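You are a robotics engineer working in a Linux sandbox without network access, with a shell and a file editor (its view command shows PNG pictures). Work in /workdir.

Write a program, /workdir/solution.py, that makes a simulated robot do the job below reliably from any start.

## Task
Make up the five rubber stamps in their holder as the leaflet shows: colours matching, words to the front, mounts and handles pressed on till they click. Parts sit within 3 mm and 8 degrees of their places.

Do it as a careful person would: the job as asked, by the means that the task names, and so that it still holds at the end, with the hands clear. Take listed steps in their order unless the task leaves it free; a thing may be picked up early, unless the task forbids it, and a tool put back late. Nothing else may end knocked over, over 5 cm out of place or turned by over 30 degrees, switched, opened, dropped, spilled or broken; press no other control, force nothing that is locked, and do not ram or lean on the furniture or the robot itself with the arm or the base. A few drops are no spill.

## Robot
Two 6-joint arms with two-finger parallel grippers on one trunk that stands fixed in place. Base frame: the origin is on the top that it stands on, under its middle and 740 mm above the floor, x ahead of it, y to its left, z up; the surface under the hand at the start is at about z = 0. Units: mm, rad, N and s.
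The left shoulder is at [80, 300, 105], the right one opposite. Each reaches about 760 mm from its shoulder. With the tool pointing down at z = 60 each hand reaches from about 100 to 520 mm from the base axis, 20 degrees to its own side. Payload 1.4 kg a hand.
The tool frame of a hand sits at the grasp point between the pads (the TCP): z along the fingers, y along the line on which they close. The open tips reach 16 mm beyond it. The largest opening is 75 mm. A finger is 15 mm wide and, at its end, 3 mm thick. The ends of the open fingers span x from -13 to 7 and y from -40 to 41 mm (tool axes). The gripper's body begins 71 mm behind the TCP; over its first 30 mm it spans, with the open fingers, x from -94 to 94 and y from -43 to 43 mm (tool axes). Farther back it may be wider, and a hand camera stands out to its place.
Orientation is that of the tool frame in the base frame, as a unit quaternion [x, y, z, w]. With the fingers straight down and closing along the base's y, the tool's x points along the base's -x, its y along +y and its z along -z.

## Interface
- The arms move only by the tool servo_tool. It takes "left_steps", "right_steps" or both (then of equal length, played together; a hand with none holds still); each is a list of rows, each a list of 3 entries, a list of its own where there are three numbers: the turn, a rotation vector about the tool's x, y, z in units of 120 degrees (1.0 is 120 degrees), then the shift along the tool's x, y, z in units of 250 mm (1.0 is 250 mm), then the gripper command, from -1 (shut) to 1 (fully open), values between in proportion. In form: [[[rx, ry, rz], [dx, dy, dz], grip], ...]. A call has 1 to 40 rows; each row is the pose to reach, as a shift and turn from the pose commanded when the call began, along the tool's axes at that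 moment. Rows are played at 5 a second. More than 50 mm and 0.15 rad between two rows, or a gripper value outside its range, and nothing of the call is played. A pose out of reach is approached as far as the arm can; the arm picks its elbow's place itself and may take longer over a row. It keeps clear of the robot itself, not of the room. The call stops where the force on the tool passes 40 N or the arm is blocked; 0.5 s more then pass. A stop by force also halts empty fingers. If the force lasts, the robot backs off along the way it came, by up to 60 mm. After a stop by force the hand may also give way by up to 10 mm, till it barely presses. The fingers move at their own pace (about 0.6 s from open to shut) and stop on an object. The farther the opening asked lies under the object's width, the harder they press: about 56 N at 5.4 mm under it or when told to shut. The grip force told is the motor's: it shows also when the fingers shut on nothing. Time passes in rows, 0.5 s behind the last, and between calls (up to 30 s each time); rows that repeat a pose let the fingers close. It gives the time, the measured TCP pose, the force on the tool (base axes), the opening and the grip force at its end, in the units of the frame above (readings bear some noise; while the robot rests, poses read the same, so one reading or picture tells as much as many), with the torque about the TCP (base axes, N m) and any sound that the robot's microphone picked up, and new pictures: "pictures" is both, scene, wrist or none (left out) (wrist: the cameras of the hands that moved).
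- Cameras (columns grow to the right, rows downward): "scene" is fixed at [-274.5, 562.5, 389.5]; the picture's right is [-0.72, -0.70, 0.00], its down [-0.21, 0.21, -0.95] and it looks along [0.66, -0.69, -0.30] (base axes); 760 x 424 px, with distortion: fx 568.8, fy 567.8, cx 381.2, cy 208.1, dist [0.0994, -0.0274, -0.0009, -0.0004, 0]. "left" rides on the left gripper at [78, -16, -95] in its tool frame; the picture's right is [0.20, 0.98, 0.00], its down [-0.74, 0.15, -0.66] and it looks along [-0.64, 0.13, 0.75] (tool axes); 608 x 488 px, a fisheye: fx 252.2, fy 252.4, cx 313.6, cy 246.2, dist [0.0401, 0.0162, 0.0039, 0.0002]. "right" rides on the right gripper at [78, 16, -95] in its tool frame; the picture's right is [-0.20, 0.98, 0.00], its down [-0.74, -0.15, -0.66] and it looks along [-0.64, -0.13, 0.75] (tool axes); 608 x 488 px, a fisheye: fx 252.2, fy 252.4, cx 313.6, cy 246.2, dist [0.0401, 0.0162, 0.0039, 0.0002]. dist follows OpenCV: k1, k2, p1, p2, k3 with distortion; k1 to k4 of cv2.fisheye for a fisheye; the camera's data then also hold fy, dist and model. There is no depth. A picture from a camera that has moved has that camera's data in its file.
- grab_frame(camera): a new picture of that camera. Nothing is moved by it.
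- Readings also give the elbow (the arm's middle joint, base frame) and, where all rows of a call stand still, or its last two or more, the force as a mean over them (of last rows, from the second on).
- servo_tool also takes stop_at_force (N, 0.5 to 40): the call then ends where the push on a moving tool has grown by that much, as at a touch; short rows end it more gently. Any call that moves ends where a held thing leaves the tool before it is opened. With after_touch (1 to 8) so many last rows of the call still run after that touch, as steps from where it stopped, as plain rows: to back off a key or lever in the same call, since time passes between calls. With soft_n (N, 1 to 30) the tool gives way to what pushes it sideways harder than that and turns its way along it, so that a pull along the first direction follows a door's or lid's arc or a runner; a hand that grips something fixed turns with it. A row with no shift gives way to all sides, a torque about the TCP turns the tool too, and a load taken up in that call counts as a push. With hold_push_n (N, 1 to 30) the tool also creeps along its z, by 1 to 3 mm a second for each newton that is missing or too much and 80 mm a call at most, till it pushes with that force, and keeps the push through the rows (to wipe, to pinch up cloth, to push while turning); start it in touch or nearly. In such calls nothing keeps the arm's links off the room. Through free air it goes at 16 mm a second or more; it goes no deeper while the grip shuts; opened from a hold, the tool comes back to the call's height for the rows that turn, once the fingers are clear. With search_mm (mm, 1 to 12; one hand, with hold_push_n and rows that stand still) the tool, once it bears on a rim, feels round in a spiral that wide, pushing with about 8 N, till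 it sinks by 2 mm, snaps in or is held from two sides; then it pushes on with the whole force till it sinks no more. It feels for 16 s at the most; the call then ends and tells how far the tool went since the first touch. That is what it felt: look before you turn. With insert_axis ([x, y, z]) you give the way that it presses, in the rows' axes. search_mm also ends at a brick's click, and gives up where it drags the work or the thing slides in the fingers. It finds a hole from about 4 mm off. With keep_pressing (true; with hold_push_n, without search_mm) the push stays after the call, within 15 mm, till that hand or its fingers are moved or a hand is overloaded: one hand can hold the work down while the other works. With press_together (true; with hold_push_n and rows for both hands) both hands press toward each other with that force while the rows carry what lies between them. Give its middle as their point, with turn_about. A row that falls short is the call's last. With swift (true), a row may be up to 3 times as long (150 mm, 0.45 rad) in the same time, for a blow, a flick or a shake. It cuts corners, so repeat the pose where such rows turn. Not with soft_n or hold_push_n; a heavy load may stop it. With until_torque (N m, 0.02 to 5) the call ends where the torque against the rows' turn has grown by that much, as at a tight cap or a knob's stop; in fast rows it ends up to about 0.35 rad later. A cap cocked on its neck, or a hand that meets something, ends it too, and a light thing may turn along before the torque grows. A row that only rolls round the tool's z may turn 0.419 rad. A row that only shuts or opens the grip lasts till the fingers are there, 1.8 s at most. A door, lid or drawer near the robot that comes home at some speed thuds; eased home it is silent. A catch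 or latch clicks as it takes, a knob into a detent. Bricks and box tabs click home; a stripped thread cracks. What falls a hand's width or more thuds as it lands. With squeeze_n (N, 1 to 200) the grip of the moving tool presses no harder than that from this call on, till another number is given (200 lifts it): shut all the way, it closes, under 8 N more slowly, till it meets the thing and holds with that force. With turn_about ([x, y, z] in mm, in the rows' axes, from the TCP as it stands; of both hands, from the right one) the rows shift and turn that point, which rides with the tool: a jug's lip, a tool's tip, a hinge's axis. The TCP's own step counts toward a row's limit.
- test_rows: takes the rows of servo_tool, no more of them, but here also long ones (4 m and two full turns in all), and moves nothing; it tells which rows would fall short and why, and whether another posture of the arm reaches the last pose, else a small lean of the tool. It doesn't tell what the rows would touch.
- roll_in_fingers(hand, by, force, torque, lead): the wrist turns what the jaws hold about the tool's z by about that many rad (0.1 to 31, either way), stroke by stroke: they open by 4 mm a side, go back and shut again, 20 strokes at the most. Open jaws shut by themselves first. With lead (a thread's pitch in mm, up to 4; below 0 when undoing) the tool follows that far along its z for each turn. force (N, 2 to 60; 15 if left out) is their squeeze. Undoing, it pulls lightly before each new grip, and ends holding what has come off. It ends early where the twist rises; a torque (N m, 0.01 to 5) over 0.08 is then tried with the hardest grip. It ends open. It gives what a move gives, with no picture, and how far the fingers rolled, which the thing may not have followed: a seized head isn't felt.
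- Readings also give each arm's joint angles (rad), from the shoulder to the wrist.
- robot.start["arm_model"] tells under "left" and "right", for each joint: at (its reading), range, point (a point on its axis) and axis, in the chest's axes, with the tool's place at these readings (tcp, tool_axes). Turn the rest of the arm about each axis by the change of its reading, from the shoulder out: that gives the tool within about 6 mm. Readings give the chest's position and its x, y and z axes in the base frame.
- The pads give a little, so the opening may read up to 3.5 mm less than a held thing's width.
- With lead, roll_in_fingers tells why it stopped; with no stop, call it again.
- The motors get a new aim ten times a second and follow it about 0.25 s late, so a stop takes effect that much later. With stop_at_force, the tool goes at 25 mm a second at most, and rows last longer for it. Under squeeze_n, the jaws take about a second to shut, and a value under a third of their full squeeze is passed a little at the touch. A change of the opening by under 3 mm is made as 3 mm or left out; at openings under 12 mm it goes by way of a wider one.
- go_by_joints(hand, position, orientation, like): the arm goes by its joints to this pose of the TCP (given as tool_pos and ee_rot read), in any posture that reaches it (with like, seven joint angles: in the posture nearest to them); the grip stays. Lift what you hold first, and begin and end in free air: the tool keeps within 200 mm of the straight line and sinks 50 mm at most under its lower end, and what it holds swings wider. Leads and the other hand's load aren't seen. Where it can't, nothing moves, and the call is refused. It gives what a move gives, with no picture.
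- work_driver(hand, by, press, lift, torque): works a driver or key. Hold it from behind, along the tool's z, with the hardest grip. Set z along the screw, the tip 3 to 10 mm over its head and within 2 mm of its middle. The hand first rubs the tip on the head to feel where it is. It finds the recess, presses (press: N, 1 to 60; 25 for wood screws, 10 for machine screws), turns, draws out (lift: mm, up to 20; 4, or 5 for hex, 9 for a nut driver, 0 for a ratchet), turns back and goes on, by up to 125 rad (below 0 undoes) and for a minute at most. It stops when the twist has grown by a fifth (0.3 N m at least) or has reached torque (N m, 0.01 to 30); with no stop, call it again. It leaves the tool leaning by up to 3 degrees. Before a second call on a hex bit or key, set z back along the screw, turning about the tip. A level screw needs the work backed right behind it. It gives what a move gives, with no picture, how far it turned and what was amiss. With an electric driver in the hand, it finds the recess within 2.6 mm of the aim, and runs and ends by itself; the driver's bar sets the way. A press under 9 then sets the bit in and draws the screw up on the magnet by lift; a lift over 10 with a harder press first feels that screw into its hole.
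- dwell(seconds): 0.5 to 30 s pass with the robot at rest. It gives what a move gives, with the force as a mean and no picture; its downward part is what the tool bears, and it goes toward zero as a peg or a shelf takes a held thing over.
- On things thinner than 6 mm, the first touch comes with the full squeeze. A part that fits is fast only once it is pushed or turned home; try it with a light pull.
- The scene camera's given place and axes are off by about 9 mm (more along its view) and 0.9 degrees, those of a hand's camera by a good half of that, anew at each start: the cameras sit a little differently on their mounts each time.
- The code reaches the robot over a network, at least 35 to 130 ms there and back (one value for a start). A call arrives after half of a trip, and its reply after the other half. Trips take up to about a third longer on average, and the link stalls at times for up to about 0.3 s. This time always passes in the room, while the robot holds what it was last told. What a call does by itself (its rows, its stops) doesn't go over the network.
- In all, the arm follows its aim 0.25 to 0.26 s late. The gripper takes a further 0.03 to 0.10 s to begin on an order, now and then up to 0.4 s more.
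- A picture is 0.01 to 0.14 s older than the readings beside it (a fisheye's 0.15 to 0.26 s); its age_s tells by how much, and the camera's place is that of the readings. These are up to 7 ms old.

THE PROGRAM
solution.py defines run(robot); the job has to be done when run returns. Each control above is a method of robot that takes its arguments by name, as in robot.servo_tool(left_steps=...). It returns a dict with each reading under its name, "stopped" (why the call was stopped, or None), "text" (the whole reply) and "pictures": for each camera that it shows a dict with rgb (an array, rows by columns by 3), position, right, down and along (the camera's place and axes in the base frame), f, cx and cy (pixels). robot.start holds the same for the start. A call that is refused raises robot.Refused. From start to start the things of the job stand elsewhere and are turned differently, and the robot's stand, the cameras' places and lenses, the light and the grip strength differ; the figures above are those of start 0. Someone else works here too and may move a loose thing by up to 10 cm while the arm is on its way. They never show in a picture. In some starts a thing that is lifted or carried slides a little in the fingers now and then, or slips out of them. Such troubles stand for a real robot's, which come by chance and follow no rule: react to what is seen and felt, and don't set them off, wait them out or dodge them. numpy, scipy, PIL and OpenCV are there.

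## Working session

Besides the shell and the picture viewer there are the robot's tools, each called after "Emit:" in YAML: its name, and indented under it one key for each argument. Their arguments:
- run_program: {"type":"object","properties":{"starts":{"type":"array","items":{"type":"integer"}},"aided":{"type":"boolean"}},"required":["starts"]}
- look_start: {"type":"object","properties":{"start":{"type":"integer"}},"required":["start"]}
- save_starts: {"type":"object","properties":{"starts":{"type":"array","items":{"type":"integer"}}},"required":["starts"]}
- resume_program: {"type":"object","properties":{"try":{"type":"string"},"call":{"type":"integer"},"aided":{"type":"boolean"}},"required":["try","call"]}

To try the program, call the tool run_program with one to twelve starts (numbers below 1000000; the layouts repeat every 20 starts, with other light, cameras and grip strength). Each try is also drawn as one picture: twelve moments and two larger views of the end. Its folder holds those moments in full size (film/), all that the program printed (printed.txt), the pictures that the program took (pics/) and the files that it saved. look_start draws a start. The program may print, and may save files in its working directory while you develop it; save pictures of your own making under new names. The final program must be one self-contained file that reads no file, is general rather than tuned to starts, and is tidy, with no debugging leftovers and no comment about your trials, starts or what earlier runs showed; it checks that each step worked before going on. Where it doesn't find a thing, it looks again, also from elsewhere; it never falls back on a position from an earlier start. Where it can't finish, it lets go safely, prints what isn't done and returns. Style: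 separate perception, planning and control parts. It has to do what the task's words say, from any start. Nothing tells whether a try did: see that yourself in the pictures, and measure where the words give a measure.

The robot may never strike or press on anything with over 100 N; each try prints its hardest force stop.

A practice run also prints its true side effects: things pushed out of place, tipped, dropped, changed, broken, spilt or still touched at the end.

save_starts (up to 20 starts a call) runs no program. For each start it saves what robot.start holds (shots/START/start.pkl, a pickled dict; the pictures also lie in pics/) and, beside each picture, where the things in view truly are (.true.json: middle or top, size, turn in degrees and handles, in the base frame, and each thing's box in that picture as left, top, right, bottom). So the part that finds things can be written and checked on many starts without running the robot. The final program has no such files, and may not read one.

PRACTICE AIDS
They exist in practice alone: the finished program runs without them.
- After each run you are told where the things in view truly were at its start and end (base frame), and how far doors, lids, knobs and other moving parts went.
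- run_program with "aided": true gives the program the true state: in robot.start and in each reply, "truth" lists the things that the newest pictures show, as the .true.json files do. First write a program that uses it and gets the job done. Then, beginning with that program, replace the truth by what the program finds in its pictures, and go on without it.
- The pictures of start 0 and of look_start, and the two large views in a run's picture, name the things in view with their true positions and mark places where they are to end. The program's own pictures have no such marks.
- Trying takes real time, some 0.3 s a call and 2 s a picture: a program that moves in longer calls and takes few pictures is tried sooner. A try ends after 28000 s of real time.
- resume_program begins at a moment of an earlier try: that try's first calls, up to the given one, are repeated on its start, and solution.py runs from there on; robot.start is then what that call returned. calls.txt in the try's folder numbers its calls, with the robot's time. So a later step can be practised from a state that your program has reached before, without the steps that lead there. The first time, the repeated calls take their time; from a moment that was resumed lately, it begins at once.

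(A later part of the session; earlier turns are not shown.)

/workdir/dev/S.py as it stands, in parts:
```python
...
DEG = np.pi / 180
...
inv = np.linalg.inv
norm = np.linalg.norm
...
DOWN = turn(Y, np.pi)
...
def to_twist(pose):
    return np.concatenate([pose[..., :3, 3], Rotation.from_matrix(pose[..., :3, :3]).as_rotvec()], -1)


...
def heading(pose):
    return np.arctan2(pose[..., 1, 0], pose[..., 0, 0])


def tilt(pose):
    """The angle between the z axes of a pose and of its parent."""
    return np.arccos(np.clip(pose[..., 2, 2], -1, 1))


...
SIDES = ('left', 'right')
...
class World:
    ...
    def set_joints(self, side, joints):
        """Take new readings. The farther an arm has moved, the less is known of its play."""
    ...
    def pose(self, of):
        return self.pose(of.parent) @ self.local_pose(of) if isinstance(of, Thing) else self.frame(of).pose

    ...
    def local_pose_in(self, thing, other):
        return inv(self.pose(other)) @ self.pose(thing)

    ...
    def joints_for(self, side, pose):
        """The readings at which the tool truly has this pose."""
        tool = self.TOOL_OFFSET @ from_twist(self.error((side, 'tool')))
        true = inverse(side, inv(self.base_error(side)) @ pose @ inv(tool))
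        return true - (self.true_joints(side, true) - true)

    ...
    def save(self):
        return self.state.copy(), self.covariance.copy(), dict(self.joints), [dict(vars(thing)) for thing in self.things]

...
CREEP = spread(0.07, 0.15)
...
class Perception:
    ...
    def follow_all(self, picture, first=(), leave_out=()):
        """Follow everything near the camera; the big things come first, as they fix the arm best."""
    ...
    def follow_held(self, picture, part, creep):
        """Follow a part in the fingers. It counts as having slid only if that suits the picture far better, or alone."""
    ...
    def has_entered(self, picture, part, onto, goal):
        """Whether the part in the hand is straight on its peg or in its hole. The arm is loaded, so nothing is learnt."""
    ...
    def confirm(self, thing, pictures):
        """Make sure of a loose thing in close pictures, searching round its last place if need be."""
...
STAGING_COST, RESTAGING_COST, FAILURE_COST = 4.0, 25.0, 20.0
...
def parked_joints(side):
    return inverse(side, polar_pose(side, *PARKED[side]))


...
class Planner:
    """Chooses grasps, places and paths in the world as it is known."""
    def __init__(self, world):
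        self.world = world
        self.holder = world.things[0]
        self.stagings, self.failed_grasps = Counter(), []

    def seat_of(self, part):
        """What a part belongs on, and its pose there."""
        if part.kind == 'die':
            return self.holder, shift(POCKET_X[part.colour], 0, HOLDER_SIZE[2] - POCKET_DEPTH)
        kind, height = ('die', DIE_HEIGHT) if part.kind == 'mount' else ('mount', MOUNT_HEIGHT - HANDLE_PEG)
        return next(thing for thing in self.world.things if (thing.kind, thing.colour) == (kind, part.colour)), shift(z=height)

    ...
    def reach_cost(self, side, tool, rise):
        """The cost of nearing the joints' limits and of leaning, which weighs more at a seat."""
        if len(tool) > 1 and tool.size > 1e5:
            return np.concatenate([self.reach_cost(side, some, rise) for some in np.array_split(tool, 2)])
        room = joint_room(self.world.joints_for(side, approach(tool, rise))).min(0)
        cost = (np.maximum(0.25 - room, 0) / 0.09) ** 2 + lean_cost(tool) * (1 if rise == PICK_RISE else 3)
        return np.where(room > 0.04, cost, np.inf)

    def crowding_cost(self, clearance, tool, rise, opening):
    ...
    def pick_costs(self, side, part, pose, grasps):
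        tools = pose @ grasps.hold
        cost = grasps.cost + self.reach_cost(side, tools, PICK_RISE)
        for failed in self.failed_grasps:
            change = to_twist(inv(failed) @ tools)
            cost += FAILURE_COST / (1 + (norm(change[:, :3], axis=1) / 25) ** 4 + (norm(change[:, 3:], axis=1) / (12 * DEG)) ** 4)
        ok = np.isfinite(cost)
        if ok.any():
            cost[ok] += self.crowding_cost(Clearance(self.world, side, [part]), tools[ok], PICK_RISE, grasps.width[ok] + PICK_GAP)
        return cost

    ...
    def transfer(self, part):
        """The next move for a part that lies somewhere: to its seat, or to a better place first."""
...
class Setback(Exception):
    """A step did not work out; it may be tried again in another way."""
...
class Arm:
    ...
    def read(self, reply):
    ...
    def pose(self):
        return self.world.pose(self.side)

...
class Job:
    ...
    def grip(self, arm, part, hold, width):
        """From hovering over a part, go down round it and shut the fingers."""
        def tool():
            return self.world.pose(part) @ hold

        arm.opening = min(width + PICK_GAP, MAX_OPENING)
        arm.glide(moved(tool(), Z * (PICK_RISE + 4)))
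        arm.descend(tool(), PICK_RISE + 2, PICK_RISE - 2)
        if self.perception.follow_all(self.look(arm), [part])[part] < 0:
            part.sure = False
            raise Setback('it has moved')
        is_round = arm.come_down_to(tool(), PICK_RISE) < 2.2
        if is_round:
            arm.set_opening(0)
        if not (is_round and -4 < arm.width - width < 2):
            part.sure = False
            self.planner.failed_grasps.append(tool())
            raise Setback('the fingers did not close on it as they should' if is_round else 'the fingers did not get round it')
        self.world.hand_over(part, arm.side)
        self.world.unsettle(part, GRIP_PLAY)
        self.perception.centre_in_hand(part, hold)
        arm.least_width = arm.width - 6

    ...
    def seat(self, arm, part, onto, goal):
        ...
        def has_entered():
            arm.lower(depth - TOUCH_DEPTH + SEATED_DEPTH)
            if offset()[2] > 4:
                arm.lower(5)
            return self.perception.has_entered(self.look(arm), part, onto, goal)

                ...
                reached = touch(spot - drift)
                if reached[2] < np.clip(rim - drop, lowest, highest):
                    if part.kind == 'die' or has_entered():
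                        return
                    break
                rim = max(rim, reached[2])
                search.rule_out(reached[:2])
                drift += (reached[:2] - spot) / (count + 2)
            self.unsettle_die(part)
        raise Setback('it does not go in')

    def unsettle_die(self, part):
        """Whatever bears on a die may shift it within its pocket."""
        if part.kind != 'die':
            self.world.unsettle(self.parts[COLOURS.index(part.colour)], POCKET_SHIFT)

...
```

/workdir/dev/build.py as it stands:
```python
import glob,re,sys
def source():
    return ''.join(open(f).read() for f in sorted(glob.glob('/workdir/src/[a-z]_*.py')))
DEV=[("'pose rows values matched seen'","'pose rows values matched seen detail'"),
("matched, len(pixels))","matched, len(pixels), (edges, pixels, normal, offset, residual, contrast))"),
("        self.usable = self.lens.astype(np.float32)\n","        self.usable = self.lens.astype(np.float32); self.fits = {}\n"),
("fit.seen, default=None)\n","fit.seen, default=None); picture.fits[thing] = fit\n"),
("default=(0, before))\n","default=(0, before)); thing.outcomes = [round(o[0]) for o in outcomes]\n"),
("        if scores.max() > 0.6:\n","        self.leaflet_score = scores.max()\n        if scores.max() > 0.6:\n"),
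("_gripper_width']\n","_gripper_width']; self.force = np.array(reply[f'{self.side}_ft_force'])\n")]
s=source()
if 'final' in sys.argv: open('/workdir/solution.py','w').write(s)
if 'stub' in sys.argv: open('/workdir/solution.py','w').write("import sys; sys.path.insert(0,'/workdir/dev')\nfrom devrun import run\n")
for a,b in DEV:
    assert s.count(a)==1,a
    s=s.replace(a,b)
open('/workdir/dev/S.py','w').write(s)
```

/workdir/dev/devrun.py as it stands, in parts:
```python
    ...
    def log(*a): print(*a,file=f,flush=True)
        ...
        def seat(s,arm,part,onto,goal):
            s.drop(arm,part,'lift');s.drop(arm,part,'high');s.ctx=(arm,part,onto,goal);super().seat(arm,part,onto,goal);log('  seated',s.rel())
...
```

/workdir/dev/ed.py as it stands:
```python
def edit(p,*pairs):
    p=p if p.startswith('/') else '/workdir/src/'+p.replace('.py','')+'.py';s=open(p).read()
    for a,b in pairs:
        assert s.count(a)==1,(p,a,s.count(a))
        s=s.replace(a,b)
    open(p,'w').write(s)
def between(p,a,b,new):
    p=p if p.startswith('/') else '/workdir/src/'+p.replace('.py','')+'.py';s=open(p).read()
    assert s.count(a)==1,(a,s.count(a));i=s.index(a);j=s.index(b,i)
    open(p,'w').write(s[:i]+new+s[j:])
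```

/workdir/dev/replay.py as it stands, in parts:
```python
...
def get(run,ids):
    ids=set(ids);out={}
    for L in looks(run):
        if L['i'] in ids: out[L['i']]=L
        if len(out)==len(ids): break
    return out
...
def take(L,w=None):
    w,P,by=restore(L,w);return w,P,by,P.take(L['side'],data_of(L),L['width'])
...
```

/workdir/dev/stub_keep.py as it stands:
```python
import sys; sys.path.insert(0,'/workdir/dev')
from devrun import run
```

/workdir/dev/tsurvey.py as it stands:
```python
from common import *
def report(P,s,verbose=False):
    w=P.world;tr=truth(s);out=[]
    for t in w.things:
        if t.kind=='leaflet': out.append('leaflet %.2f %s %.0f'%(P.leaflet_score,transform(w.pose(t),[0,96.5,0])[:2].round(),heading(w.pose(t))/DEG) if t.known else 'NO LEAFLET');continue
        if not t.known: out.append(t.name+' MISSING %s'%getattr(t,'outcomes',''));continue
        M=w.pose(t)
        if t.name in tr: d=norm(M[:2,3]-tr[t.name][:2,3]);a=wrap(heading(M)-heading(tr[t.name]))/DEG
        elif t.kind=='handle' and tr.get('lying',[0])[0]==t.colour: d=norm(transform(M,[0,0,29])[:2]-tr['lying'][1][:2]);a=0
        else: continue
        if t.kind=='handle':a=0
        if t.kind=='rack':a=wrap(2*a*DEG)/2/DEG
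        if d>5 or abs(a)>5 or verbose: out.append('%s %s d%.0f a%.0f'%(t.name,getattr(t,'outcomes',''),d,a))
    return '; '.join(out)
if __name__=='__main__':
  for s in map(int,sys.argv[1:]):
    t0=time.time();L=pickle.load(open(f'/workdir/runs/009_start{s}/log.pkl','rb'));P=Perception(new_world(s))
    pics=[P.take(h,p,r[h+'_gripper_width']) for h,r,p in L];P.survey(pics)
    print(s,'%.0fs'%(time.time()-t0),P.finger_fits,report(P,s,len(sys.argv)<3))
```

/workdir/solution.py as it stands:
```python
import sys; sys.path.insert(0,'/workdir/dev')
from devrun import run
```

```bash
cd /workdir; python - <<'E'
import sys; sys.path.insert(0,'dev')
from ed import *
edit('g_planning',
("self.stagings, self.failed_grasps = Counter(), []","self.stagings, self.failed_poses = Counter(), []"),
('''        """The cost of nearing the joints' limits and of leaning, which weighs more at a seat."""
''','''        """The cost of nearing the joints' limits, of leaning, which weighs more at a seat, and of repeating a failure."""
'''),
('''        return np.where(room > 0.04, cost, np.inf)
''','''        for failed in self.failed_poses:
            apart, turned = norm((tool - failed)[..., :3, 3], axis=-1), norm((tool - failed)[..., :3, :3], axis=(-2, -1))
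            cost += FAILURE_COST / (1 + (apart / 25) ** 4 + (turned / np.sqrt(2) / (12 * DEG)) ** 4)
        return np.where(room > 0.04, cost, np.inf)
'''),
('''        for failed in self.failed_grasps:
            change = to_twist(inv(failed) @ tools)
            cost += FAILURE_COST / (1 + (norm(change[:, :3], axis=1) / 25) ** 4 + (norm(change[:, 3:], axis=1) / (12 * DEG)) ** 4)
''',''))
edit('i_job',("self.planner.failed_grasps.append(tool())","self.planner.failed_poses.append(tool())"),
('''            self.unsettle_die(part)
        raise Setback('it does not go in')
''','''            self.unsettle_die(part)
        if part.kind == 'handle':
            self.planner.failed_poses.append(tool())
        raise Setback('it does not go in')
'''))
E
grep -n "failed_grasps" -r src dev/devrun.py dev/stub_keep.py; python dev/build.py; cd dev; export OMP_NUM_THREADS=1; cat > t91.py <<'E'
from replay import *
np.set_printoptions(precision=2,suppress=True)
for run,i,name in (('038_start180',102,'red handle'),('038_start180',199,'red handle')):
    L=get(run,[i])[i]
    w,P,by,pic=take(L);part=by[name];print(P.confirm(part,[pic]))
    pl=Planner(w)
    for s in SIDES: w.set_joints(s,parked_joints(s))
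    for k in range(6):
        t0=time.time();t=pl.transfer(part)
        if t is None: print('none');break
        tool=w.pose(t.onto)@t.goal@t.hold
        print(k,t.side,'cost %.1f'%t.cost,'onto',t.onto and t.onto.name,'pick lean %.0f'%(tilt(w.pose(part)@t.hold@DOWN)/DEG),'seat lean %.0f yaw %.0f'%(tilt(tool@DOWN)/DEG,heading(tool)/DEG),t.hold[:3,3],w.joints_for(t.side,tool),'%.0fs'%(time.time()-t0),flush=True)
        pl.failed_poses.append(tool)
E
timeout 570 python t91.py
```

```text
True
0 right cost 14.7 onto red mount pick lean 44 seat lean 36 yaw -20 [-6.62  0.   52.03] [ 1.22 -0.15  2.35  0.94  2.18 -1.56] 1s
1 right cost 14.9 onto red mount pick lean 44 seat lean 37 yaw 85 [-6.62  0.   52.03] [ 0.06 -0.26  2.45  0.86  0.92  1.77] 1s
2 right cost 16.5 onto red mount pick lean 44 seat lean 37 yaw 115 [-6.62  0.   52.03] [0.09 0.13 2.1  1.18 0.96 1.17] 1s
3 right cost 18.7 onto red mount pick lean 44 seat lean 36 yaw -50 [-6.62  0.   52.03] [ 1.16  0.2   2.    1.25  2.11 -1.01] 1s
4 right cost 19.2 onto None pick lean 0 seat lean 0 yaw 180 [-7.01  0.   47.16] [ 1.09 -0.14  2.37  0.91  1.54  1.1 ] 1s
5 right cost 19.3 onto None pick lean 0 seat lean 0 yaw -60 [-7.01  0.   47.16] [ 1.3  -0.11  2.35  0.9   1.55 -0.78] 1s
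True
0 right cost 14.9 onto red mount pick lean 44 seat lean 37 yaw -20 [-6.69 -0.   52.04] [ 1.23 -0.16  2.36  0.94  2.19 -1.55] 1s
1 right cost 15.4 onto red mount pick lean 44 seat lean 37 yaw 101 [-6.69 -0.   52.04] [ 0.05 -0.06  2.28  1.02  0.92  1.43] 1s
2 right cost 18.3 onto red mount pick lean 44 seat lean 37 yaw -50 [-6.69 -0.   52.04] [ 1.16  0.2   2.01  1.25  2.11 -1.01] 1s
3 right cost 19.4 onto None pick lean 0 seat lean 0 yaw -180 [-7.08 -0.   47.17] [ 1.09 -0.13  2.37  0.91  1.54  1.11] 1s
4 right cost 19.5 onto None pick lean 0 seat lean 0 yaw -60 [-7.08 -0.   47.17] [ 1.3  -0.1   2.34  0.9   1.54 -0.78] 1s
5 right cost 21.1 onto None pick lean 10 seat lean 10 yaw 120 [-7.88 -0.   48.54] [ 0.77 -0.36  2.57  0.89  1.38  1.84] 1s
```

```bash
cd /workdir; python dev/build.py stub; awk 'length>130' src/*.py | wc -l
```

```text
0
```

Emit:
run_program:
  starts: [180,140,200,220,179,167,174,177]

```text
start 180: the program ran to its end; ended at 1285 s after 773 calls; force stops 0; side effects: none; picture: runs/039_start180/film.png
truly, at the start (base frame, mm): stamp holder middle [271.0, -198.0, 10.0], turned -79.0 degrees; blue stamp die middle [309.0, 81.0, 8.0], turned -158.0 degrees; red stamp die middle [294.0, 266.0, 8.0], turned -77.0 degrees; green stamp die middle [417.0, 156.0, 8.0], turned 70.0 degrees; yellow stamp die middle [530.0, 87.0, 8.0], turned 134.0 degrees; white stamp die middle [166.0, 36.0, 8.0], turned 140.0 degrees; received stamp mount middle [480.0, -498.0, 9.0], turned -151.0 degrees; blue stamp handle middle [434.0, -303.0, 35.0], turned -98.0 degrees; urgent stamp mount middle [452.0, -612.0, 9.0], turned -113.0 degrees; red stamp handle middle [458.0, -19.0, 11.0], turned 113.0 degrees; copy stamp mount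 middle [334.0, -483.0, 9.0], turned 118.0 degrees; green stamp handle middle [425.0, -364.0, 35.0], turned -98.0 degrees; paid stamp mount middle [396.0, -439.0, 9.0], turned -102.0 degrees; yellow stamp handle middle [450.0, -180.0, 35.0], turned -98.0 degrees; void stamp mount middle [216.0, -471.0, 9.0], turned -68.0 degrees; white stamp handle middle [442.0, -241.0, 35.0], turned -98.0 degrees
truly, at the end (base frame, mm): stamp holder middle [271.0, -198.0, 10.0], turned -79.0 degrees; blue stamp die middle [247.0, -73.0, 24.0], turned -79.0 degrees; red stamp die middle [262.0, -146.0, 24.0], turned -79.0 degrees; green stamp die middle [274.0, -214.0, 24.0], turned -79.0 degrees; yellow stamp die middle [286.0, -276.0, 24.0], turned -79.0 degrees; white stamp die middle [298.0, -333.0, 24.0], turned -79.0 degrees; received stamp mount middle [247.0, -73.0, 35.0], turned -79.0 degrees; blue stamp handle middle [247.0, -73.0, 63.0], turned -65.0 degrees; urgent stamp mount middle [262.0, -146.0, 35.0], turned -80.0 degrees; red stamp handle middle [262.0, -146.0, 63.0], turned 170.0 degrees; copy stamp mount middle [274.0, -214.0, 35.0], turned -80.0 degrees; green stamp handle middle [274.0, -214.0, 63.0], turned -4.0 degrees; paid stamp mount middle [286.0, -276.0, 35.0], turned -79.0 degrees; yellow stamp handle middle [286.0, -276.0, 63.0], turned -79.0 degrees; void stamp mount middle [298.0, -333.0, 35.0], turned -79.0 degrees; white stamp handle middle [298.0, -333.0, 63.0], turned -124.0 degrees
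All five stamps are made up.
real 1088 calls 773 looks 122

start 140: the program ran to its end; ended at 1199 s after 735 calls; force stops 0; side effects: none; picture: runs/039_start140/film.png
truly, at the start (base frame, mm): stamp holder middle [271.0, -198.0, 10.0], turned -79.0 degrees; blue stamp die middle [309.0, 81.0, 8.0], turned -158.0 degrees; red stamp die middle [294.0, 266.0, 8.0], turned -77.0 degrees; green stamp die middle [417.0, 156.0, 8.0], turned 70.0 degrees; yellow stamp die middle [530.0, 87.0, 8.0], turned 134.0 degrees; white stamp die middle [166.0, 36.0, 8.0], turned 140.0 degrees; received stamp mount middle [480.0, -498.0, 9.0], turned -151.0 degrees; blue stamp handle middle [434.0, -303.0, 35.0], turned -98.0 degrees; urgent stamp mount middle [452.0, -612.0, 9.0], turned -113.0 degrees; red stamp handle middle [458.0, -19.0, 11.0], turned 113.0 degrees; copy stamp mount middle [334.0, -483.0, 9.0], turned 118.0 degrees; green stamp handle middle [425.0, -364.0, 35.0], turned -98.0 degrees; paid stamp mount middle [396.0, -439.0, 9.0], turned -102.0 degrees; yellow stamp handle middle [450.0, -180.0, 35.0], turned -98.0 degrees; void stamp mount middle [216.0, -471.0, 9.0], turned -68.0 degrees; white stamp handle middle [442.0, -241.0, 35.0], turned -98.0 degrees
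truly, at the end (base frame, mm): stamp holder middle [271.0, -198.0, 10.0], turned -79.0 degrees; blue stamp die middle [247.0, -74.0, 24.0], turned -79.0 degrees; red stamp die middle [262.0, -147.0, 24.0], turned -79.0 degrees; green stamp die middle [274.0, -215.0, 24.0], turned -79.0 degrees; yellow stamp die middle [287.0, -276.0, 24.0], turned -79.0 degrees; white stamp die middle [298.0, -334.0, 24.0], turned -79.0 degrees; received stamp mount middle [247.0, -74.0, 35.0], turned -80.0 degrees; blue stamp handle middle [247.0, -74.0, 63.0], turned -50.0 degrees; urgent stamp mount middle [262.0, -147.0, 35.0], turned -80.0 degrees; red stamp handle middle [262.0, -147.0, 63.0], turned 169.0 degrees; copy stamp mount middle [274.0, -215.0, 35.0], turned -79.0 degrees; green stamp handle middle [274.0, -215.0, 63.0], turned -64.0 degrees; paid stamp mount middle [287.0, -276.0, 35.0], turned -79.0 degrees; yellow stamp handle middle [287.0, -276.0, 63.0], turned -64.0 degrees; void stamp mount middle [298.0, -334.0, 35.0], turned -79.0 degrees; white stamp handle middle [298.0, -334.0, 63.0], turned -124.0 degrees
All five stamps are made up.
real 1083 calls 735 looks 121

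start 200: the program ran to its end; ended at 1376 s after 839 calls; force stops 0; side effects: none; picture: runs/039_start200/film.png
truly, at the start (base frame, mm): stamp holder middle [271.0, -198.0, 10.0], turned -79.0 degrees; blue stamp die middle [309.0, 81.0, 8.0], turned -158.0 degrees; red stamp die middle [294.0, 266.0, 8.0], turned -77.0 degrees; green stamp die middle [417.0, 156.0, 8.0], turned 70.0 degrees; yellow stamp die middle [530.0, 87.0, 8.0], turned 134.0 degrees; white stamp die middle [166.0, 36.0, 8.0], turned 140.0 degrees; received stamp mount middle [480.0, -498.0, 9.0], turned -151.0 degrees; blue stamp handle middle [434.0, -303.0, 35.0], turned -98.0 degrees; urgent stamp mount middle [452.0, -612.0, 9.0], turned -113.0 degrees; red stamp handle middle [458.0, -19.0, 11.0], turned 113.0 degrees; copy stamp mount middle [334.0, -483.0, 9.0], turned 118.0 degrees; green stamp handle middle [425.0, -364.0, 35.0], turned -98.0 degrees; paid stamp mount middle [396.0, -439.0, 9.0], turned -102.0 degrees; yellow stamp handle middle [450.0, -180.0, 35.0], turned -98.0 degrees; void stamp mount middle [216.0, -471.0, 9.0], turned -68.0 degrees; white stamp handle middle [442.0, -241.0, 35.0], turned -98.0 degrees
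truly, at the end (base frame, mm): stamp holder middle [271.0, -198.0, 10.0], turned -79.0 degrees; blue stamp die middle [247.0, -74.0, 24.0], turned -79.0 degrees; red stamp die middle [262.0, -146.0, 24.0], turned -79.0 degrees; green stamp die middle [274.0, -214.0, 24.0], turned -79.0 degrees; yellow stamp die middle [287.0, -276.0, 24.0], turned -79.0 degrees; white stamp die middle [298.0, -333.0, 24.0], turned -79.0 degrees; received stamp mount middle [247.0, -74.0, 35.0], turned -80.0 degrees; blue stamp handle middle [247.0, -74.0, 63.0], turned -50.0 degrees; urgent stamp mount middle [262.0, -146.0, 35.0], turned -79.0 degrees; red stamp handle middle [262.0, -146.0, 63.0], turned -85.0 degrees; copy stamp mount middle [274.0, -214.0, 35.0], turned -79.0 degrees; green stamp handle middle [274.0, -214.0, 63.0], turned 177.0 degrees; paid stamp mount middle [287.0, -276.0, 35.0], turned -78.0 degrees; yellow stamp handle middle [287.0, -276.0, 63.0], turned -64.0 degrees; void stamp mount middle [298.0, -333.0, 35.0], turned -79.0 degrees; white stamp handle middle [298.0, -333.0, 63.0], turned -109.0 degrees
red mount: it does not go in
All five stamps are made up.
real 1163 calls 839 looks 136

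start 220: the program ran to its end; ended at 1236 s after 755 calls; force stops 0; side effects: none; picture: runs/039_start220/film.png
truly, at the start (base frame, mm): stamp holder middle [271.0, -198.0, 10.0], turned -79.0 degrees; blue stamp die middle [309.0, 81.0, 8.0], turned -158.0 degrees; red stamp die middle [294.0, 266.0, 8.0], turned -77.0 degrees; green stamp die middle [417.0, 156.0, 8.0], turned 70.0 degrees; yellow stamp die middle [530.0, 87.0, 8.0], turned 134.0 degrees; white stamp die middle [166.0, 36.0, 8.0], turned 140.0 degrees; received stamp mount middle [480.0, -498.0, 9.0], turned -151.0 degrees; blue stamp handle middle [434.0, -303.0, 35.0], turned -98.0 degrees; urgent stamp mount middle [452.0, -612.0, 9.0], turned -113.0 degrees; red stamp handle middle [458.0, -19.0, 11.0], turned 113.0 degrees; copy stamp mount middle [334.0, -483.0, 9.0], turned 118.0 degrees; green stamp handle middle [425.0, -364.0, 35.0], turned -98.0 degrees; paid stamp mount middle [396.0, -439.0, 9.0], turned -102.0 degrees; yellow stamp handle middle [450.0, -180.0, 35.0], turned -98.0 degrees; void stamp mount middle [216.0, -471.0, 9.0], turned -68.0 degrees; white stamp handle middle [442.0, -241.0, 35.0], turned -98.0 degrees
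truly, at the end (base frame, mm): stamp holder middle [271.0, -198.0, 10.0], turned -79.0 degrees; blue stamp die middle [247.0, -74.0, 24.0], turned -79.0 degrees; red stamp die middle [262.0, -146.0, 24.0], turned -79.0 degrees; green stamp die middle [274.0, -214.0, 24.0], turned -79.0 degrees; yellow stamp die middle [287.0, -277.0, 24.0], turned -79.0 degrees; white stamp die middle [298.0, -334.0, 24.0], turned -79.0 degrees; received stamp mount middle [247.0, -74.0, 35.0], turned -79.0 degrees; blue stamp handle middle [247.0, -74.0, 63.0], turned -79.0 degrees; urgent stamp mount middle [262.0, -146.0, 35.0], turned -79.0 degrees; red stamp handle middle [262.0, -146.0, 63.0], turned 170.0 degrees; copy stamp mount middle [274.0, -214.0, 35.0], turned -78.0 degrees; green stamp handle middle [274.0, -214.0, 63.0], turned 12.0 degrees; paid stamp mount middle [287.0, -277.0, 35.0], turned -79.0 degrees; yellow stamp handle middle [287.0, -277.0, 63.0], turned -108.0 degrees; void stamp mount middle [298.0, -334.0, 35.0], turned -79.0 degrees; white stamp handle middle [298.0, -334.0, 63.0], turned -139.0 degrees
All five stamps are made up.
real 1099 calls 755 looks 122

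start 179: the program ran to its end; ended at 1355 s after 843 calls; force stops 0; side effects: none; picture: runs/039_start179/film.png
truly, at the start (base frame, mm): stamp holder middle [211.0, -170.0, 10.0], turned 141.0 degrees; blue stamp die middle [158.0, 143.0, 8.0], turned 14.0 degrees; red stamp die middle [339.0, 3.0, 8.0], turned -56.0 degrees; green stamp die middle [428.0, -60.0, 8.0], turned -130.0 degrees; yellow stamp die middle [240.0, 166.0, 8.0], turned 30.0 degrees; white stamp die middle [88.0, 72.0, 8.0], turned -90.0 degrees; received stamp mount middle [608.0, -154.0, 9.0], turned -153.0 degrees; blue stamp handle middle [359.0, -115.0, 35.0], turned -40.0 degrees; urgent stamp mount middle [601.0, -314.0, 9.0], turned -27.0 degrees; red stamp handle middle [216.0, 4.0, 35.0], turned -40.0 degrees; copy stamp mount middle [366.0, -343.0, 9.0], turned 86.0 degrees; green stamp handle middle [523.0, -118.0, 11.0], turned 24.0 degrees; paid stamp mount middle [507.0, -240.0, 9.0], turned -33.0 degrees; yellow stamp handle middle [264.0, -36.0, 35.0], turned -40.0 degrees; void stamp mount middle [513.0, -355.0, 9.0], turned 179.0 degrees; white stamp handle middle [311.0, -75.0, 35.0], turned -40.0 degrees
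truly, at the end (base frame, mm): stamp holder middle [211.0, -170.0, 10.0], turned 141.0 degrees; blue stamp die middle [309.0, -250.0, 24.0], turned 141.0 degrees; red stamp die middle [251.0, -202.0, 24.0], turned 141.0 degrees; green stamp die middle [198.0, -159.0, 24.0], turned 141.0 degrees; yellow stamp die middle [149.0, -119.0, 24.0], turned 141.0 degrees; white stamp die middle [103.0, -83.0, 24.0], turned 141.0 degrees; received stamp mount middle [309.0, -250.0, 35.0], turned 141.0 degrees; blue stamp handle middle [309.0, -250.0, 63.0], turned -70.0 degrees; urgent stamp mount middle [251.0, -202.0, 35.0], turned 141.0 degrees; red stamp handle middle [251.0, -202.0, 63.0], turned -84.0 degrees; copy stamp mount middle [198.0, -159.0, 35.0], turned 141.0 degrees; green stamp handle middle [198.0, -159.0, 63.0], turned -96.0 degrees; paid stamp mount middle [149.0, -119.0, 35.0], turned 141.0 degrees; yellow stamp handle middle [149.0, -119.0, 63.0], turned -68.0 degrees; void stamp mount middle [103.0, -83.0, 35.0], turned 141.0 degrees; white stamp handle middle [103.0, -83.0, 63.0], turned -39.0 degrees
green mount: it slipped out of the fingers
All five stamps are made up.
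real 1186 calls 843 looks 133

start 167: the program ran to its end; ended at 1164 s after 736 calls; force stops 0; side effects: none; picture: runs/039_start167/film.png
truly, at the start (base frame, mm): stamp holder middle [286.0, -249.0, 10.0], turned -95.0 degrees; blue stamp die middle [185.0, -91.0, 8.0], turned 41.0 degrees; red stamp die middle [404.0, 32.0, 8.0], turned -14.0 degrees; green stamp die middle [516.0, 142.0, 8.0], turned -132.0 degrees; yellow stamp die middle [497.0, 4.0, 8.0], turned -93.0 degrees; white stamp die middle [325.0, 221.0, 8.0], turned 72.0 degrees; received stamp mount middle [422.0, -554.0, 9.0], turned -82.0 degrees; blue stamp handle middle [451.0, -260.0, 35.0], turned -83.0 degrees; urgent stamp mount middle [297.0, -663.0, 9.0], turned -124.0 degrees; red stamp handle middle [428.0, -75.0, 35.0], turned -83.0 degrees; copy stamp mount middle [337.0, -478.0, 9.0], turned -87.0 degrees; green stamp handle middle [402.0, -404.0, 11.0], turned -9.0 degrees; paid stamp mount middle [464.0, -462.0, 9.0], turned -95.0 degrees; yellow stamp handle middle [436.0, -137.0, 35.0], turned -83.0 degrees; void stamp mount middle [204.0, -527.0, 9.0], turned -51.0 degrees; white stamp handle middle [444.0, -198.0, 35.0], turned -83.0 degrees
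truly, at the end (base frame, mm): stamp holder middle [286.0, -249.0, 10.0], turned -95.0 degrees; blue stamp die middle [298.0, -122.0, 24.0], turned -95.0 degrees; red stamp die middle [291.0, -196.0, 24.0], turned -95.0 degrees; green stamp die middle [286.0, -265.0, 24.0], turned -95.0 degrees; yellow stamp die middle [280.0, -327.0, 24.0], turned -95.0 degrees; white stamp die middle [274.0, -386.0, 24.0], turned -95.0 degrees; received stamp mount middle [298.0, -122.0, 35.0], turned -96.0 degrees; blue stamp handle middle [298.0, -122.0, 63.0], turned -36.0 degrees; urgent stamp mount middle [291.0, -196.0, 35.0], turned -95.0 degrees; red stamp handle middle [291.0, -196.0, 63.0], turned 40.0 degrees; copy stamp mount middle [286.0, -265.0, 35.0], turned -95.0 degrees; green stamp handle middle [286.0, -265.0, 63.0], turned 119.0 degrees; paid stamp mount middle [280.0, -327.0, 35.0], turned -95.0 degrees; yellow stamp handle middle [280.0, -327.0, 63.0], turned -65.0 degrees; void stamp mount middle [274.0, -386.0, 35.0], turned -95.0 degrees; white stamp handle middle [274.0, -386.0, 63.0], turned -94.0 degrees
All five stamps are made up.
real 1050 calls 736 looks 121

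start 174: the program ran to its end; ended at 1272 s after 750 calls; force stops 0; side effects: none; picture: runs/039_start174/film.png
truly, at the start (base frame, mm): stamp holder middle [324.0, -185.0, 10.0], turned -89.0 degrees; blue stamp die middle [348.0, 87.0, 8.0], turned 28.0 degrees; red stamp die middle [399.0, 166.0, 8.0], turned -102.0 degrees; green stamp die middle [480.0, -308.0, 8.0], turned -65.0 degrees; yellow stamp die middle [254.0, 191.0, 8.0], turned -119.0 degrees; white stamp die middle [241.0, -217.0, 8.0], turned 15.0 degrees; received stamp mount middle [533.0, -472.0, 9.0], turned -114.0 degrees; blue stamp handle middle [407.0, -304.0, 35.0], turned -92.0 degrees; urgent stamp mount middle [422.0, -627.0, 9.0], turned -72.0 degrees; red stamp handle middle [461.0, -10.0, 11.0], turned 101.0 degrees; copy stamp mount middle [225.0, -471.0, 9.0], turned -114.0 degrees; green stamp handle middle [406.0, -366.0, 35.0], turned -92.0 degrees; paid stamp mount middle [369.0, -461.0, 9.0], turned -66.0 degrees; yellow stamp handle middle [411.0, -180.0, 35.0], turned -92.0 degrees; void stamp mount middle [440.0, -468.0, 9.0], turned -89.0 degrees; white stamp handle middle [409.0, -242.0, 35.0], turned -92.0 degrees
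truly, at the end (base frame, mm): stamp holder middle [324.0, -185.0, 10.0], turned -89.0 degrees; blue stamp die middle [322.0, -58.0, 24.0], turned -89.0 degrees; red stamp die middle [323.0, -133.0, 24.0], turned -89.0 degrees; green stamp die middle [323.0, -202.0, 24.0], turned -89.0 degrees; yellow stamp die middle [324.0, -264.0, 24.0], turned -89.0 degrees; white stamp die middle [325.0, -323.0, 24.0], turned -89.0 degrees; received stamp mount middle [322.0, -58.0, 35.0], turned -89.0 degrees; blue stamp handle middle [322.0, -58.0, 63.0], turned 106.0 degrees; urgent stamp mount middle [323.0, -133.0, 35.0], turned -89.0 degrees; red stamp handle middle [323.0, -133.0, 63.0], turned 161.0 degrees; copy stamp mount middle [323.0, -202.0, 35.0], turned -89.0 degrees; green stamp handle middle [323.0, -202.0, 63.0], turned -103.0 degrees; paid stamp mount middle [324.0, -264.0, 35.0], turned -89.0 degrees; yellow stamp handle middle [324.0, -264.0, 63.0], turned 107.0 degrees; void stamp mount middle [325.0, -323.0, 35.0], turned -89.0 degrees; white stamp handle middle [325.0, -323.0, 63.0], turned -88.0 degrees
All five stamps are made up.
real 1110 calls 750 looks 122

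start 177: the program ran to its end; ended at 1246 s after 768 calls; force stops 0; side effects: none; picture: runs/039_start177/film.png
truly, at the start (base frame, mm): stamp holder middle [325.0, -244.0, 10.0], turned -86.0 degrees; blue stamp die middle [214.0, -140.0, 8.0], turned 86.0 degrees; red stamp die middle [226.0, 34.0, 8.0], turned -172.0 degrees; green stamp die middle [536.0, 36.0, 8.0], turned 64.0 degrees; yellow stamp die middle [328.0, 158.0, 8.0], turned 163.0 degrees; white stamp die middle [483.0, -102.0, 8.0], turned 90.0 degrees; received stamp mount middle [459.0, -494.0, 9.0], turned 158.0 degrees; blue stamp handle middle [414.0, -331.0, 35.0], turned -92.0 degrees; urgent stamp mount middle [539.0, -491.0, 9.0], turned 35.0 degrees; red stamp handle middle [447.0, 10.0, 11.0], turned 23.0 degrees; copy stamp mount middle [242.0, -496.0, 9.0], turned -35.0 degrees; green stamp handle middle [412.0, -393.0, 35.0], turned -92.0 degrees; paid stamp mount middle [329.0, -532.0, 9.0], turned -99.0 degrees; yellow stamp handle middle [418.0, -207.0, 35.0], turned -92.0 degrees; void stamp mount middle [369.0, -620.0, 9.0], turned -122.0 degrees; white stamp handle middle [416.0, -269.0, 35.0], turned -92.0 degrees
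truly, at the end (base frame, mm): stamp holder middle [325.0, -244.0, 10.0], turned -86.0 degrees; blue stamp die middle [317.0, -118.0, 24.0], turned -87.0 degrees; red stamp die middle [323.0, -192.0, 24.0], turned -86.0 degrees; green stamp die middle [326.0, -260.0, 24.0], turned -86.0 degrees; yellow stamp die middle [330.0, -323.0, 24.0], turned -86.0 degrees; white stamp die middle [334.0, -381.0, 24.0], turned -86.0 degrees; received stamp mount middle [317.0, -118.0, 35.0], turned -86.0 degrees; blue stamp handle middle [317.0, -118.0, 63.0], turned -101.0 degrees; urgent stamp mount middle [323.0, -192.0, 35.0], turned -86.0 degrees; red stamp handle middle [323.0, -192.0, 63.0], turned 142.0 degrees; copy stamp mount middle [326.0, -260.0, 35.0], turned -86.0 degrees; green stamp handle middle [326.0, -260.0, 63.0], turned 123.0 degrees; paid stamp mount middle [330.0, -323.0, 35.0], turned -86.0 degrees; yellow stamp handle middle [330.0, -323.0, 63.0], turned -87.0 degrees; void stamp mount middle [334.0, -381.0, 35.0], turned -86.0 degrees; white stamp handle middle [334.0, -381.0, 63.0], turned 94.0 degrees
All five stamps are made up.
real 1076 calls 768 looks 121
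```

```bash
cd /workdir
n=$(grep -n "== red mount" runs/039_start200/log.txt | head -1 | cut -d: -f1); tail -n +$n runs/039_start200/log.txt | sed -E 's/ (R|L|d[bgyw]|m[bgyw]|h[brgyw]):[0-9]+\/[0-9]+//g; s/ +/ /g; s/ F \[.*//' | cut -c1-150 | head -78 | awk '/^ [0-9]+ \[/{printf "(%s %s %s)",$2=="["?$3:substr($2,2),$2=="["?$4:$3,$2=="["?$5:$4;next}{print}'; grep -n "inject\|INJ" dev/devrun.py | cut -c1-220
```

```text
== red mount call 381 t 0 real 816
 look 63 r view<look_closely mr:66/71
 located red mount [ 453.9 -616.1 9. ] tilt 0 head -112 False [175, 144, 174, 172]
 look 64 r pick mr:76/78
 grip right [ 451. -614. 23.] lean 14 w 50.0 hold [ 0. -2.7 22.7] room 0.37
 down 2.7>2.7 2.6>2.6 -0.5>-0.5
 look 65 r grip mr:77/78
 gripped 49.2 inhand [ 0.1 1.3 -0. -0.1 -0. -0. ]
 look 66 r check_hold<check_hold mr:47/57 H:133/161 dr:28/28
 before [ 0.7 -8.7 37.5 -0.2 -0.4 -0.3] after [ 1.8 -6.5 37.3 0.2 -0.5 -0.1] inhand [ 0.2 1.4 0.8 0.3 -0.2 0.2] w 48.8
 look 67 r check_hold<check_hold mr:56/57 H:115/159 dr:17/20
 before [-0.6 1. 9.3 0.3 0.2 0.1] after [-0. 2.8 8.1 0.5 0.2 0.1] inhand [ 0.1 1.1 1. 0.5 -0.2 0.3] w 48.8
(-0.3 0.7 0.8)(-0.2 0.8 0.7) look 68 r has_entered H:116/159 mr:57/57
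 entered False
 look 69 r check_hold<check_hold mr:57/57 H:117/159 dr:19/20
 before [-0.3 -0.4 10.3 -0.1 -0. -0.1] after [-0.4 2. 9. 0.4 0.1 -0.2] inhand [ 0.1 0.9 1.3 1. -0.1 0.5] w 48.8
(-0.2 0.5 1.1)(-0.3 0.6 1.) look 70 r has_entered H:113/159 mr:57/57
 entered False
 look 71 r check_hold<check_hold mr:57/57 H:116/161 dr:16/18
 before [-0.1 -1.7 7.7 -0.1 -0.1 0.1] after [ 0.8 0.2 6.4 0.2 -0. 0. ] inhand [ 0.1 0.8 1.4 1.1 -0.1 0.6] w 48.8
(0.5 0.9 1.6)(0.5 1. 1.6) look 72 r has_entered H:118/159 mr:57/57
 entered False
 look 73 r check_hold<check_hold mr:57/57 H:120/161 dr:17/18
 before [-0.9 -0.3 7.5 -0. 0.1 0.2] after [-0.6 2.1 6.6 0.1 0.1 -0.8] inhand [ 0. 0.6 1.6 1.2 -0.1 0.6] w 48.8
(-0.3 1.4 1.6)(-0.5 1.5 1.4) look 74 r has_entered H:122/161 mr:57/57
 entered False
 !! SETBACK red mount it does not go in
 look 75 r check_hold<check_hold mr:42/57 H:71/95
 before [ 21.6 -115.6 14.2 0.7 0.4 -11.7] after [ 21.6 -117.5 15.5 -0.1 0.6 -11.9] inhand [-0.5 -3.2 4.3 0.4 -0.1 0.5] w 48.8
(24.3 -110.7 -23.2) let_go None [ 157.9 -195.8 3.3] clicks 0
== red mount call 451 t 771 real 877
 look 76 r view<look_closely H:103/143 mr:67/74 dr:25/42
 located red mount [ 162.3 -196.8 9. ] tilt 0 head -90 False [175, 144, 174, 172]
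 look 77 r pick H:71/93 mr:49/54 dr:20/20
 grip right [ 161. -197. 21.] lean 0 w 50.0 hold [-0. 0. 21.4] room 0.57
 down 2.0>2.0 1.2>1.2 0.5>0.4
 look 78 r grip mr:76/78 H:54/78
 gripped 49.2 inhand [ 0. 1. 1. -0.1 0. -0. ]
 look 79 r check_hold<check_hold mr:52/58 H:145/167 dr:25/26
 before [ 0.3 -1. 42.7 0.2 0.2 -0.4] after [-0.1 1.3 41.1 0.4 0.3 0.1] inhand [ 0.1 0.3 0.9 -0.1 -0. 0.1] w 49.2
 look 80 r check_hold<check_hold mr:56/58 H:132/159 dr:15/18
 before [-0. 0.4 9.3 0. 0.1 -0.1] after [1.1 2.3 7.9 0.1 0.2 0.1] inhand [ 0.1 0.2 1. -0.1 0.1 0.3] w 49.2
(0.2 -0.1 5.6)(-0.9 -0.9 5.7)(0.2 0.1 5.5)(-0.3 -0.1 5.6) look 81 r check_hold<check_hold mr:57/58 H:126/159
 before [ 0.2 -0.5 8.2 -0.1 -0. 0.1] after [ 1.3 1.6 6.8 0.1 0.1 -0.1] inhand [ 0.1 0.1 1.2 -0. 0.2 0.3] w 49.2
(-0.9 0.6 1.2)(-1.3 0.4 1.1) look 82 r has_entered H:111/155 mr:56/58
 entered True
 seated [-0.2 2.4 -0.4 0. 0.4 -0.1]
 call 494 servo_tool None ['heard: snap']
(-0.3 0.8 -1.5)(-0.9 0.4 0.2) let_go red die [ 260.3 -148.3 26.2] clicks 1
 look 83 r finish_part H:148/165 mr:52/54
 check True [-0.1 0.2 0. -0.1 0. -0.2]
== green mount call 501 t 0 real 916
 look 84 r view<look_closely
 located green mount [ 332.3 -486.5 9.3] tilt 0 head 118 False [279, 281, 279, 277]
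 look 85 r pick
 grip right [ 333. -486. 21.] lean 0 w 26.0 hold [-0. -0. 21.4] room 0.54
 down 3.6>3.6 -0.1>-0.1
 look 86 r grip
 gripped 25.4 inhand [ 0.2 -0. 0.6 -0. -0.2 0. ]
 look 87 r check_hold<check_hold H:71/81 mr:20/20
 before [-0.7 1.9 42.4 0.1 -0.4 -0.5] after [-1.7 3. 40.7 0. -0.4 -1. ] inhand [ 0.6 0.3 0.6 -0.2 -0.2 -0.2] w 25.4
54:            if mode=='lift' and INJ.get(part.name)=='holder' or mode=='pick' and INJ.get(part.name) in ('rack','self'):
55:                m=INJ.pop(part.name);t={'holder':s.holder,'rack':s.rack,'self':part}[m];log('  INJECT',m);P=s.world.pose(t)
57:            if INJ.get(part.name)!=mode: return
58:            del INJ[part.name];log('  INJECT',mode)
69:    INJ=json.load(open('/workdir/dev/inject.json')).get(str(start),{})
```

```bash
cd /workdir/dev; export OMP_NUM_THREADS=1; cat > t92.py <<'E'
from replay import *
np.set_printoptions(precision=1,suppress=True)
import S
tot=0
for f in sorted(glob.glob('/workdir/runs/0[23]*/log.txt')):
    run=f.split('/')[3]
    if int(run[:3])<29 or not os.path.exists(f[:-7]+'looks.pkl'): continue
    txt=open(f).read();tot+=txt.count('entered True')
    for b in re.split(r'\n(?=== )',txt):
        ids=[int(i) for i in re.findall(r'look (\d+) \w has_entered[^\n]*\n\s+entered False',b)]
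        if not ids: continue
        name=' '.join(b.split()[1:3]);Ls=get(run,ids)
        for i in ids:
            w,P,by,pic=take(Ls[i]);part=by[name];onto,seat=Planner(w).seat_of(part)
            o0=inv(seat)@w.local_pose_in(part,onto)
            P.follow_all(pic,[P.holder],[part]);h=P.follow_held(pic,part,25*CREEP);o=inv(seat)@w.local_pose_in(part,onto)
            print(run,name,i,'before',o0[:3,3],'after',o[:3,3],'tilt %.1f head %.0f held %.0f'%(tilt(o)/DEG,heading(o)/DEG,h),'snap' if 'snap' in b else 'FAIL',flush=True)
print(tot)
E
timeout 570 python t92.py; sed -n 48,70p devrun.py | cut -c1-260
```

```text
032_start124 red mount 63 before [-1.2 -2.5  4.4] after [-1.1 -2.9  4.6] tilt 0.6 head 0 held 22 snap
032_start124 green handle 104 before [ 0.7 -0.9 -1.3] after [ 1.6 -0.6 -2.7] tilt 1.4 head -150 held 1 FAIL
032_start124 green handle 106 before [-0.6 -0.4  5.2] after [-0.6 -0.1  6.8] tilt 0.9 head -150 held 2 FAIL
032_start124 green handle 108 before [-0.3 -0.4  5.5] after [-0.3 -0.2  6.9] tilt 1.7 head -150 held 3 FAIL
032_start124 green handle 110 before [-0.1  0.4  6.4] after [-0.5  0.6  8.1] tilt 0.8 head -150 held 4 FAIL
033_start114 red handle 104 before [0.  4.  4.8] after [0.9 4.2 5.8] tilt 2.0 head 60 held 4 FAIL
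033_start116 white mount 87 before [ 1.3 -0.3  0.9] after [ 1.  -9.2  1.3] tilt 0.2 head 0 held 14 snap
038_start159 green handle 117 before [0.8 3.2 1.4] after [2.2 3.  1.7] tilt 1.9 head -45 held 6 FAIL
039_start200 red mount 68 before [ 0.5  3.  -0.4] after [ 0.2  2.9 -0. ] tilt 0.5 head -0 held 23 FAIL
039_start200 red mount 70 before [ 0.3  3.  -0.2] after [-0.2  2.9  0.1] tilt 0.6 head -0 held 23 FAIL
039_start200 red mount 72 before [1.3 3.3 0.4] after [1.  3.1 0.5] tilt 0.2 head -0 held 23 FAIL
039_start200 red mount 74 before [0.3 3.7 0.4] after [0.3 3.4 0.5] tilt 0.3 head -0 held 23 FAIL
492
            finally: flush();log('    before',b,'after',s.rel() if s.ctx else '','inhand',s.inh(part),'w',arm.width)
        def seat(s,arm,part,onto,goal):
            s.drop(arm,part,'lift');s.drop(arm,part,'high');s.ctx=(arm,part,onto,goal);super().seat(arm,part,onto,goal);log('  seated',s.rel())
        def let_go(s,arm,part,onto,pose,rise):
            log('  let_go',onto and onto.name,s.world.pose(part)[:3,3].round(1),'clicks',arm.clicks);s.ctx=None;super().let_go(arm,part,onto,pose,rise)
        def drop(s,arm,part,mode):
            if mode=='lift' and INJ.get(part.name)=='holder' or mode=='pick' and INJ.get(part.name) in ('rack','self'):
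                m=INJ.pop(part.name);t={'holder':s.holder,'rack':s.rack,'self':part}[m];log('  INJECT',m);P=s.world.pose(t)
                t.anchor=t.anchor@shift(45,-20 if m=='holder' else 25,0)@turn(Z,0.12);return
            if INJ.get(part.name)!=mode: return
            del INJ[part.name];log('  INJECT',mode)
            if mode=='high': arm.glide(moved(arm.pose(),Z*50)@turn(Y,-0.5))
            arm.read(arm.robot.servo_tool(**{arm.side+'_steps':[[[0,0,0],[0,0,0],g] for g in (1,1,1,1,-1,-1,-1,-1,-1)]}))
        def pick(s,part):
            s.drop(None,part,'pick');return super().pick(part)
        def locate(s,thing):
            super().locate(thing);flush();M=s.world.pose(thing);log('  located',thing.name,s.world.middle(thing).round(1),'tilt %.0f head %.0f'%(tilt(M)/DEG,heading(M)/DEG),thing.tumbled,getattr(thing,'outcomes',''))
        def inspect(s):
            flush();log('== final inspect call',n[1],'t 0 real %.0f'%(time.time()-T0));return super().inspect()
        def check_seated(s,picture,part):
            r=super().check_seated(picture,part);flush();log('  check',r,(to_twist(inv(s.planner.seat_of(part)[1])@s.world.local_pose(part))/[1,1,1,DEG,DEG,DEG]).round(1));return r
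    INJ=json.load(open('/workdir/dev/inject.json')).get(str(start),{})
    job=J(Spy());job.ctx=None
```

```bash
cd /workdir; python - <<'E'
from PIL import Image
Image.open('/workdir/runs/039_start200/v068.jpg').crop((250,130,1050,560)).resize((1200,645)).save('/workdir/pics/m.png')
E
```

```text
(no output)
```

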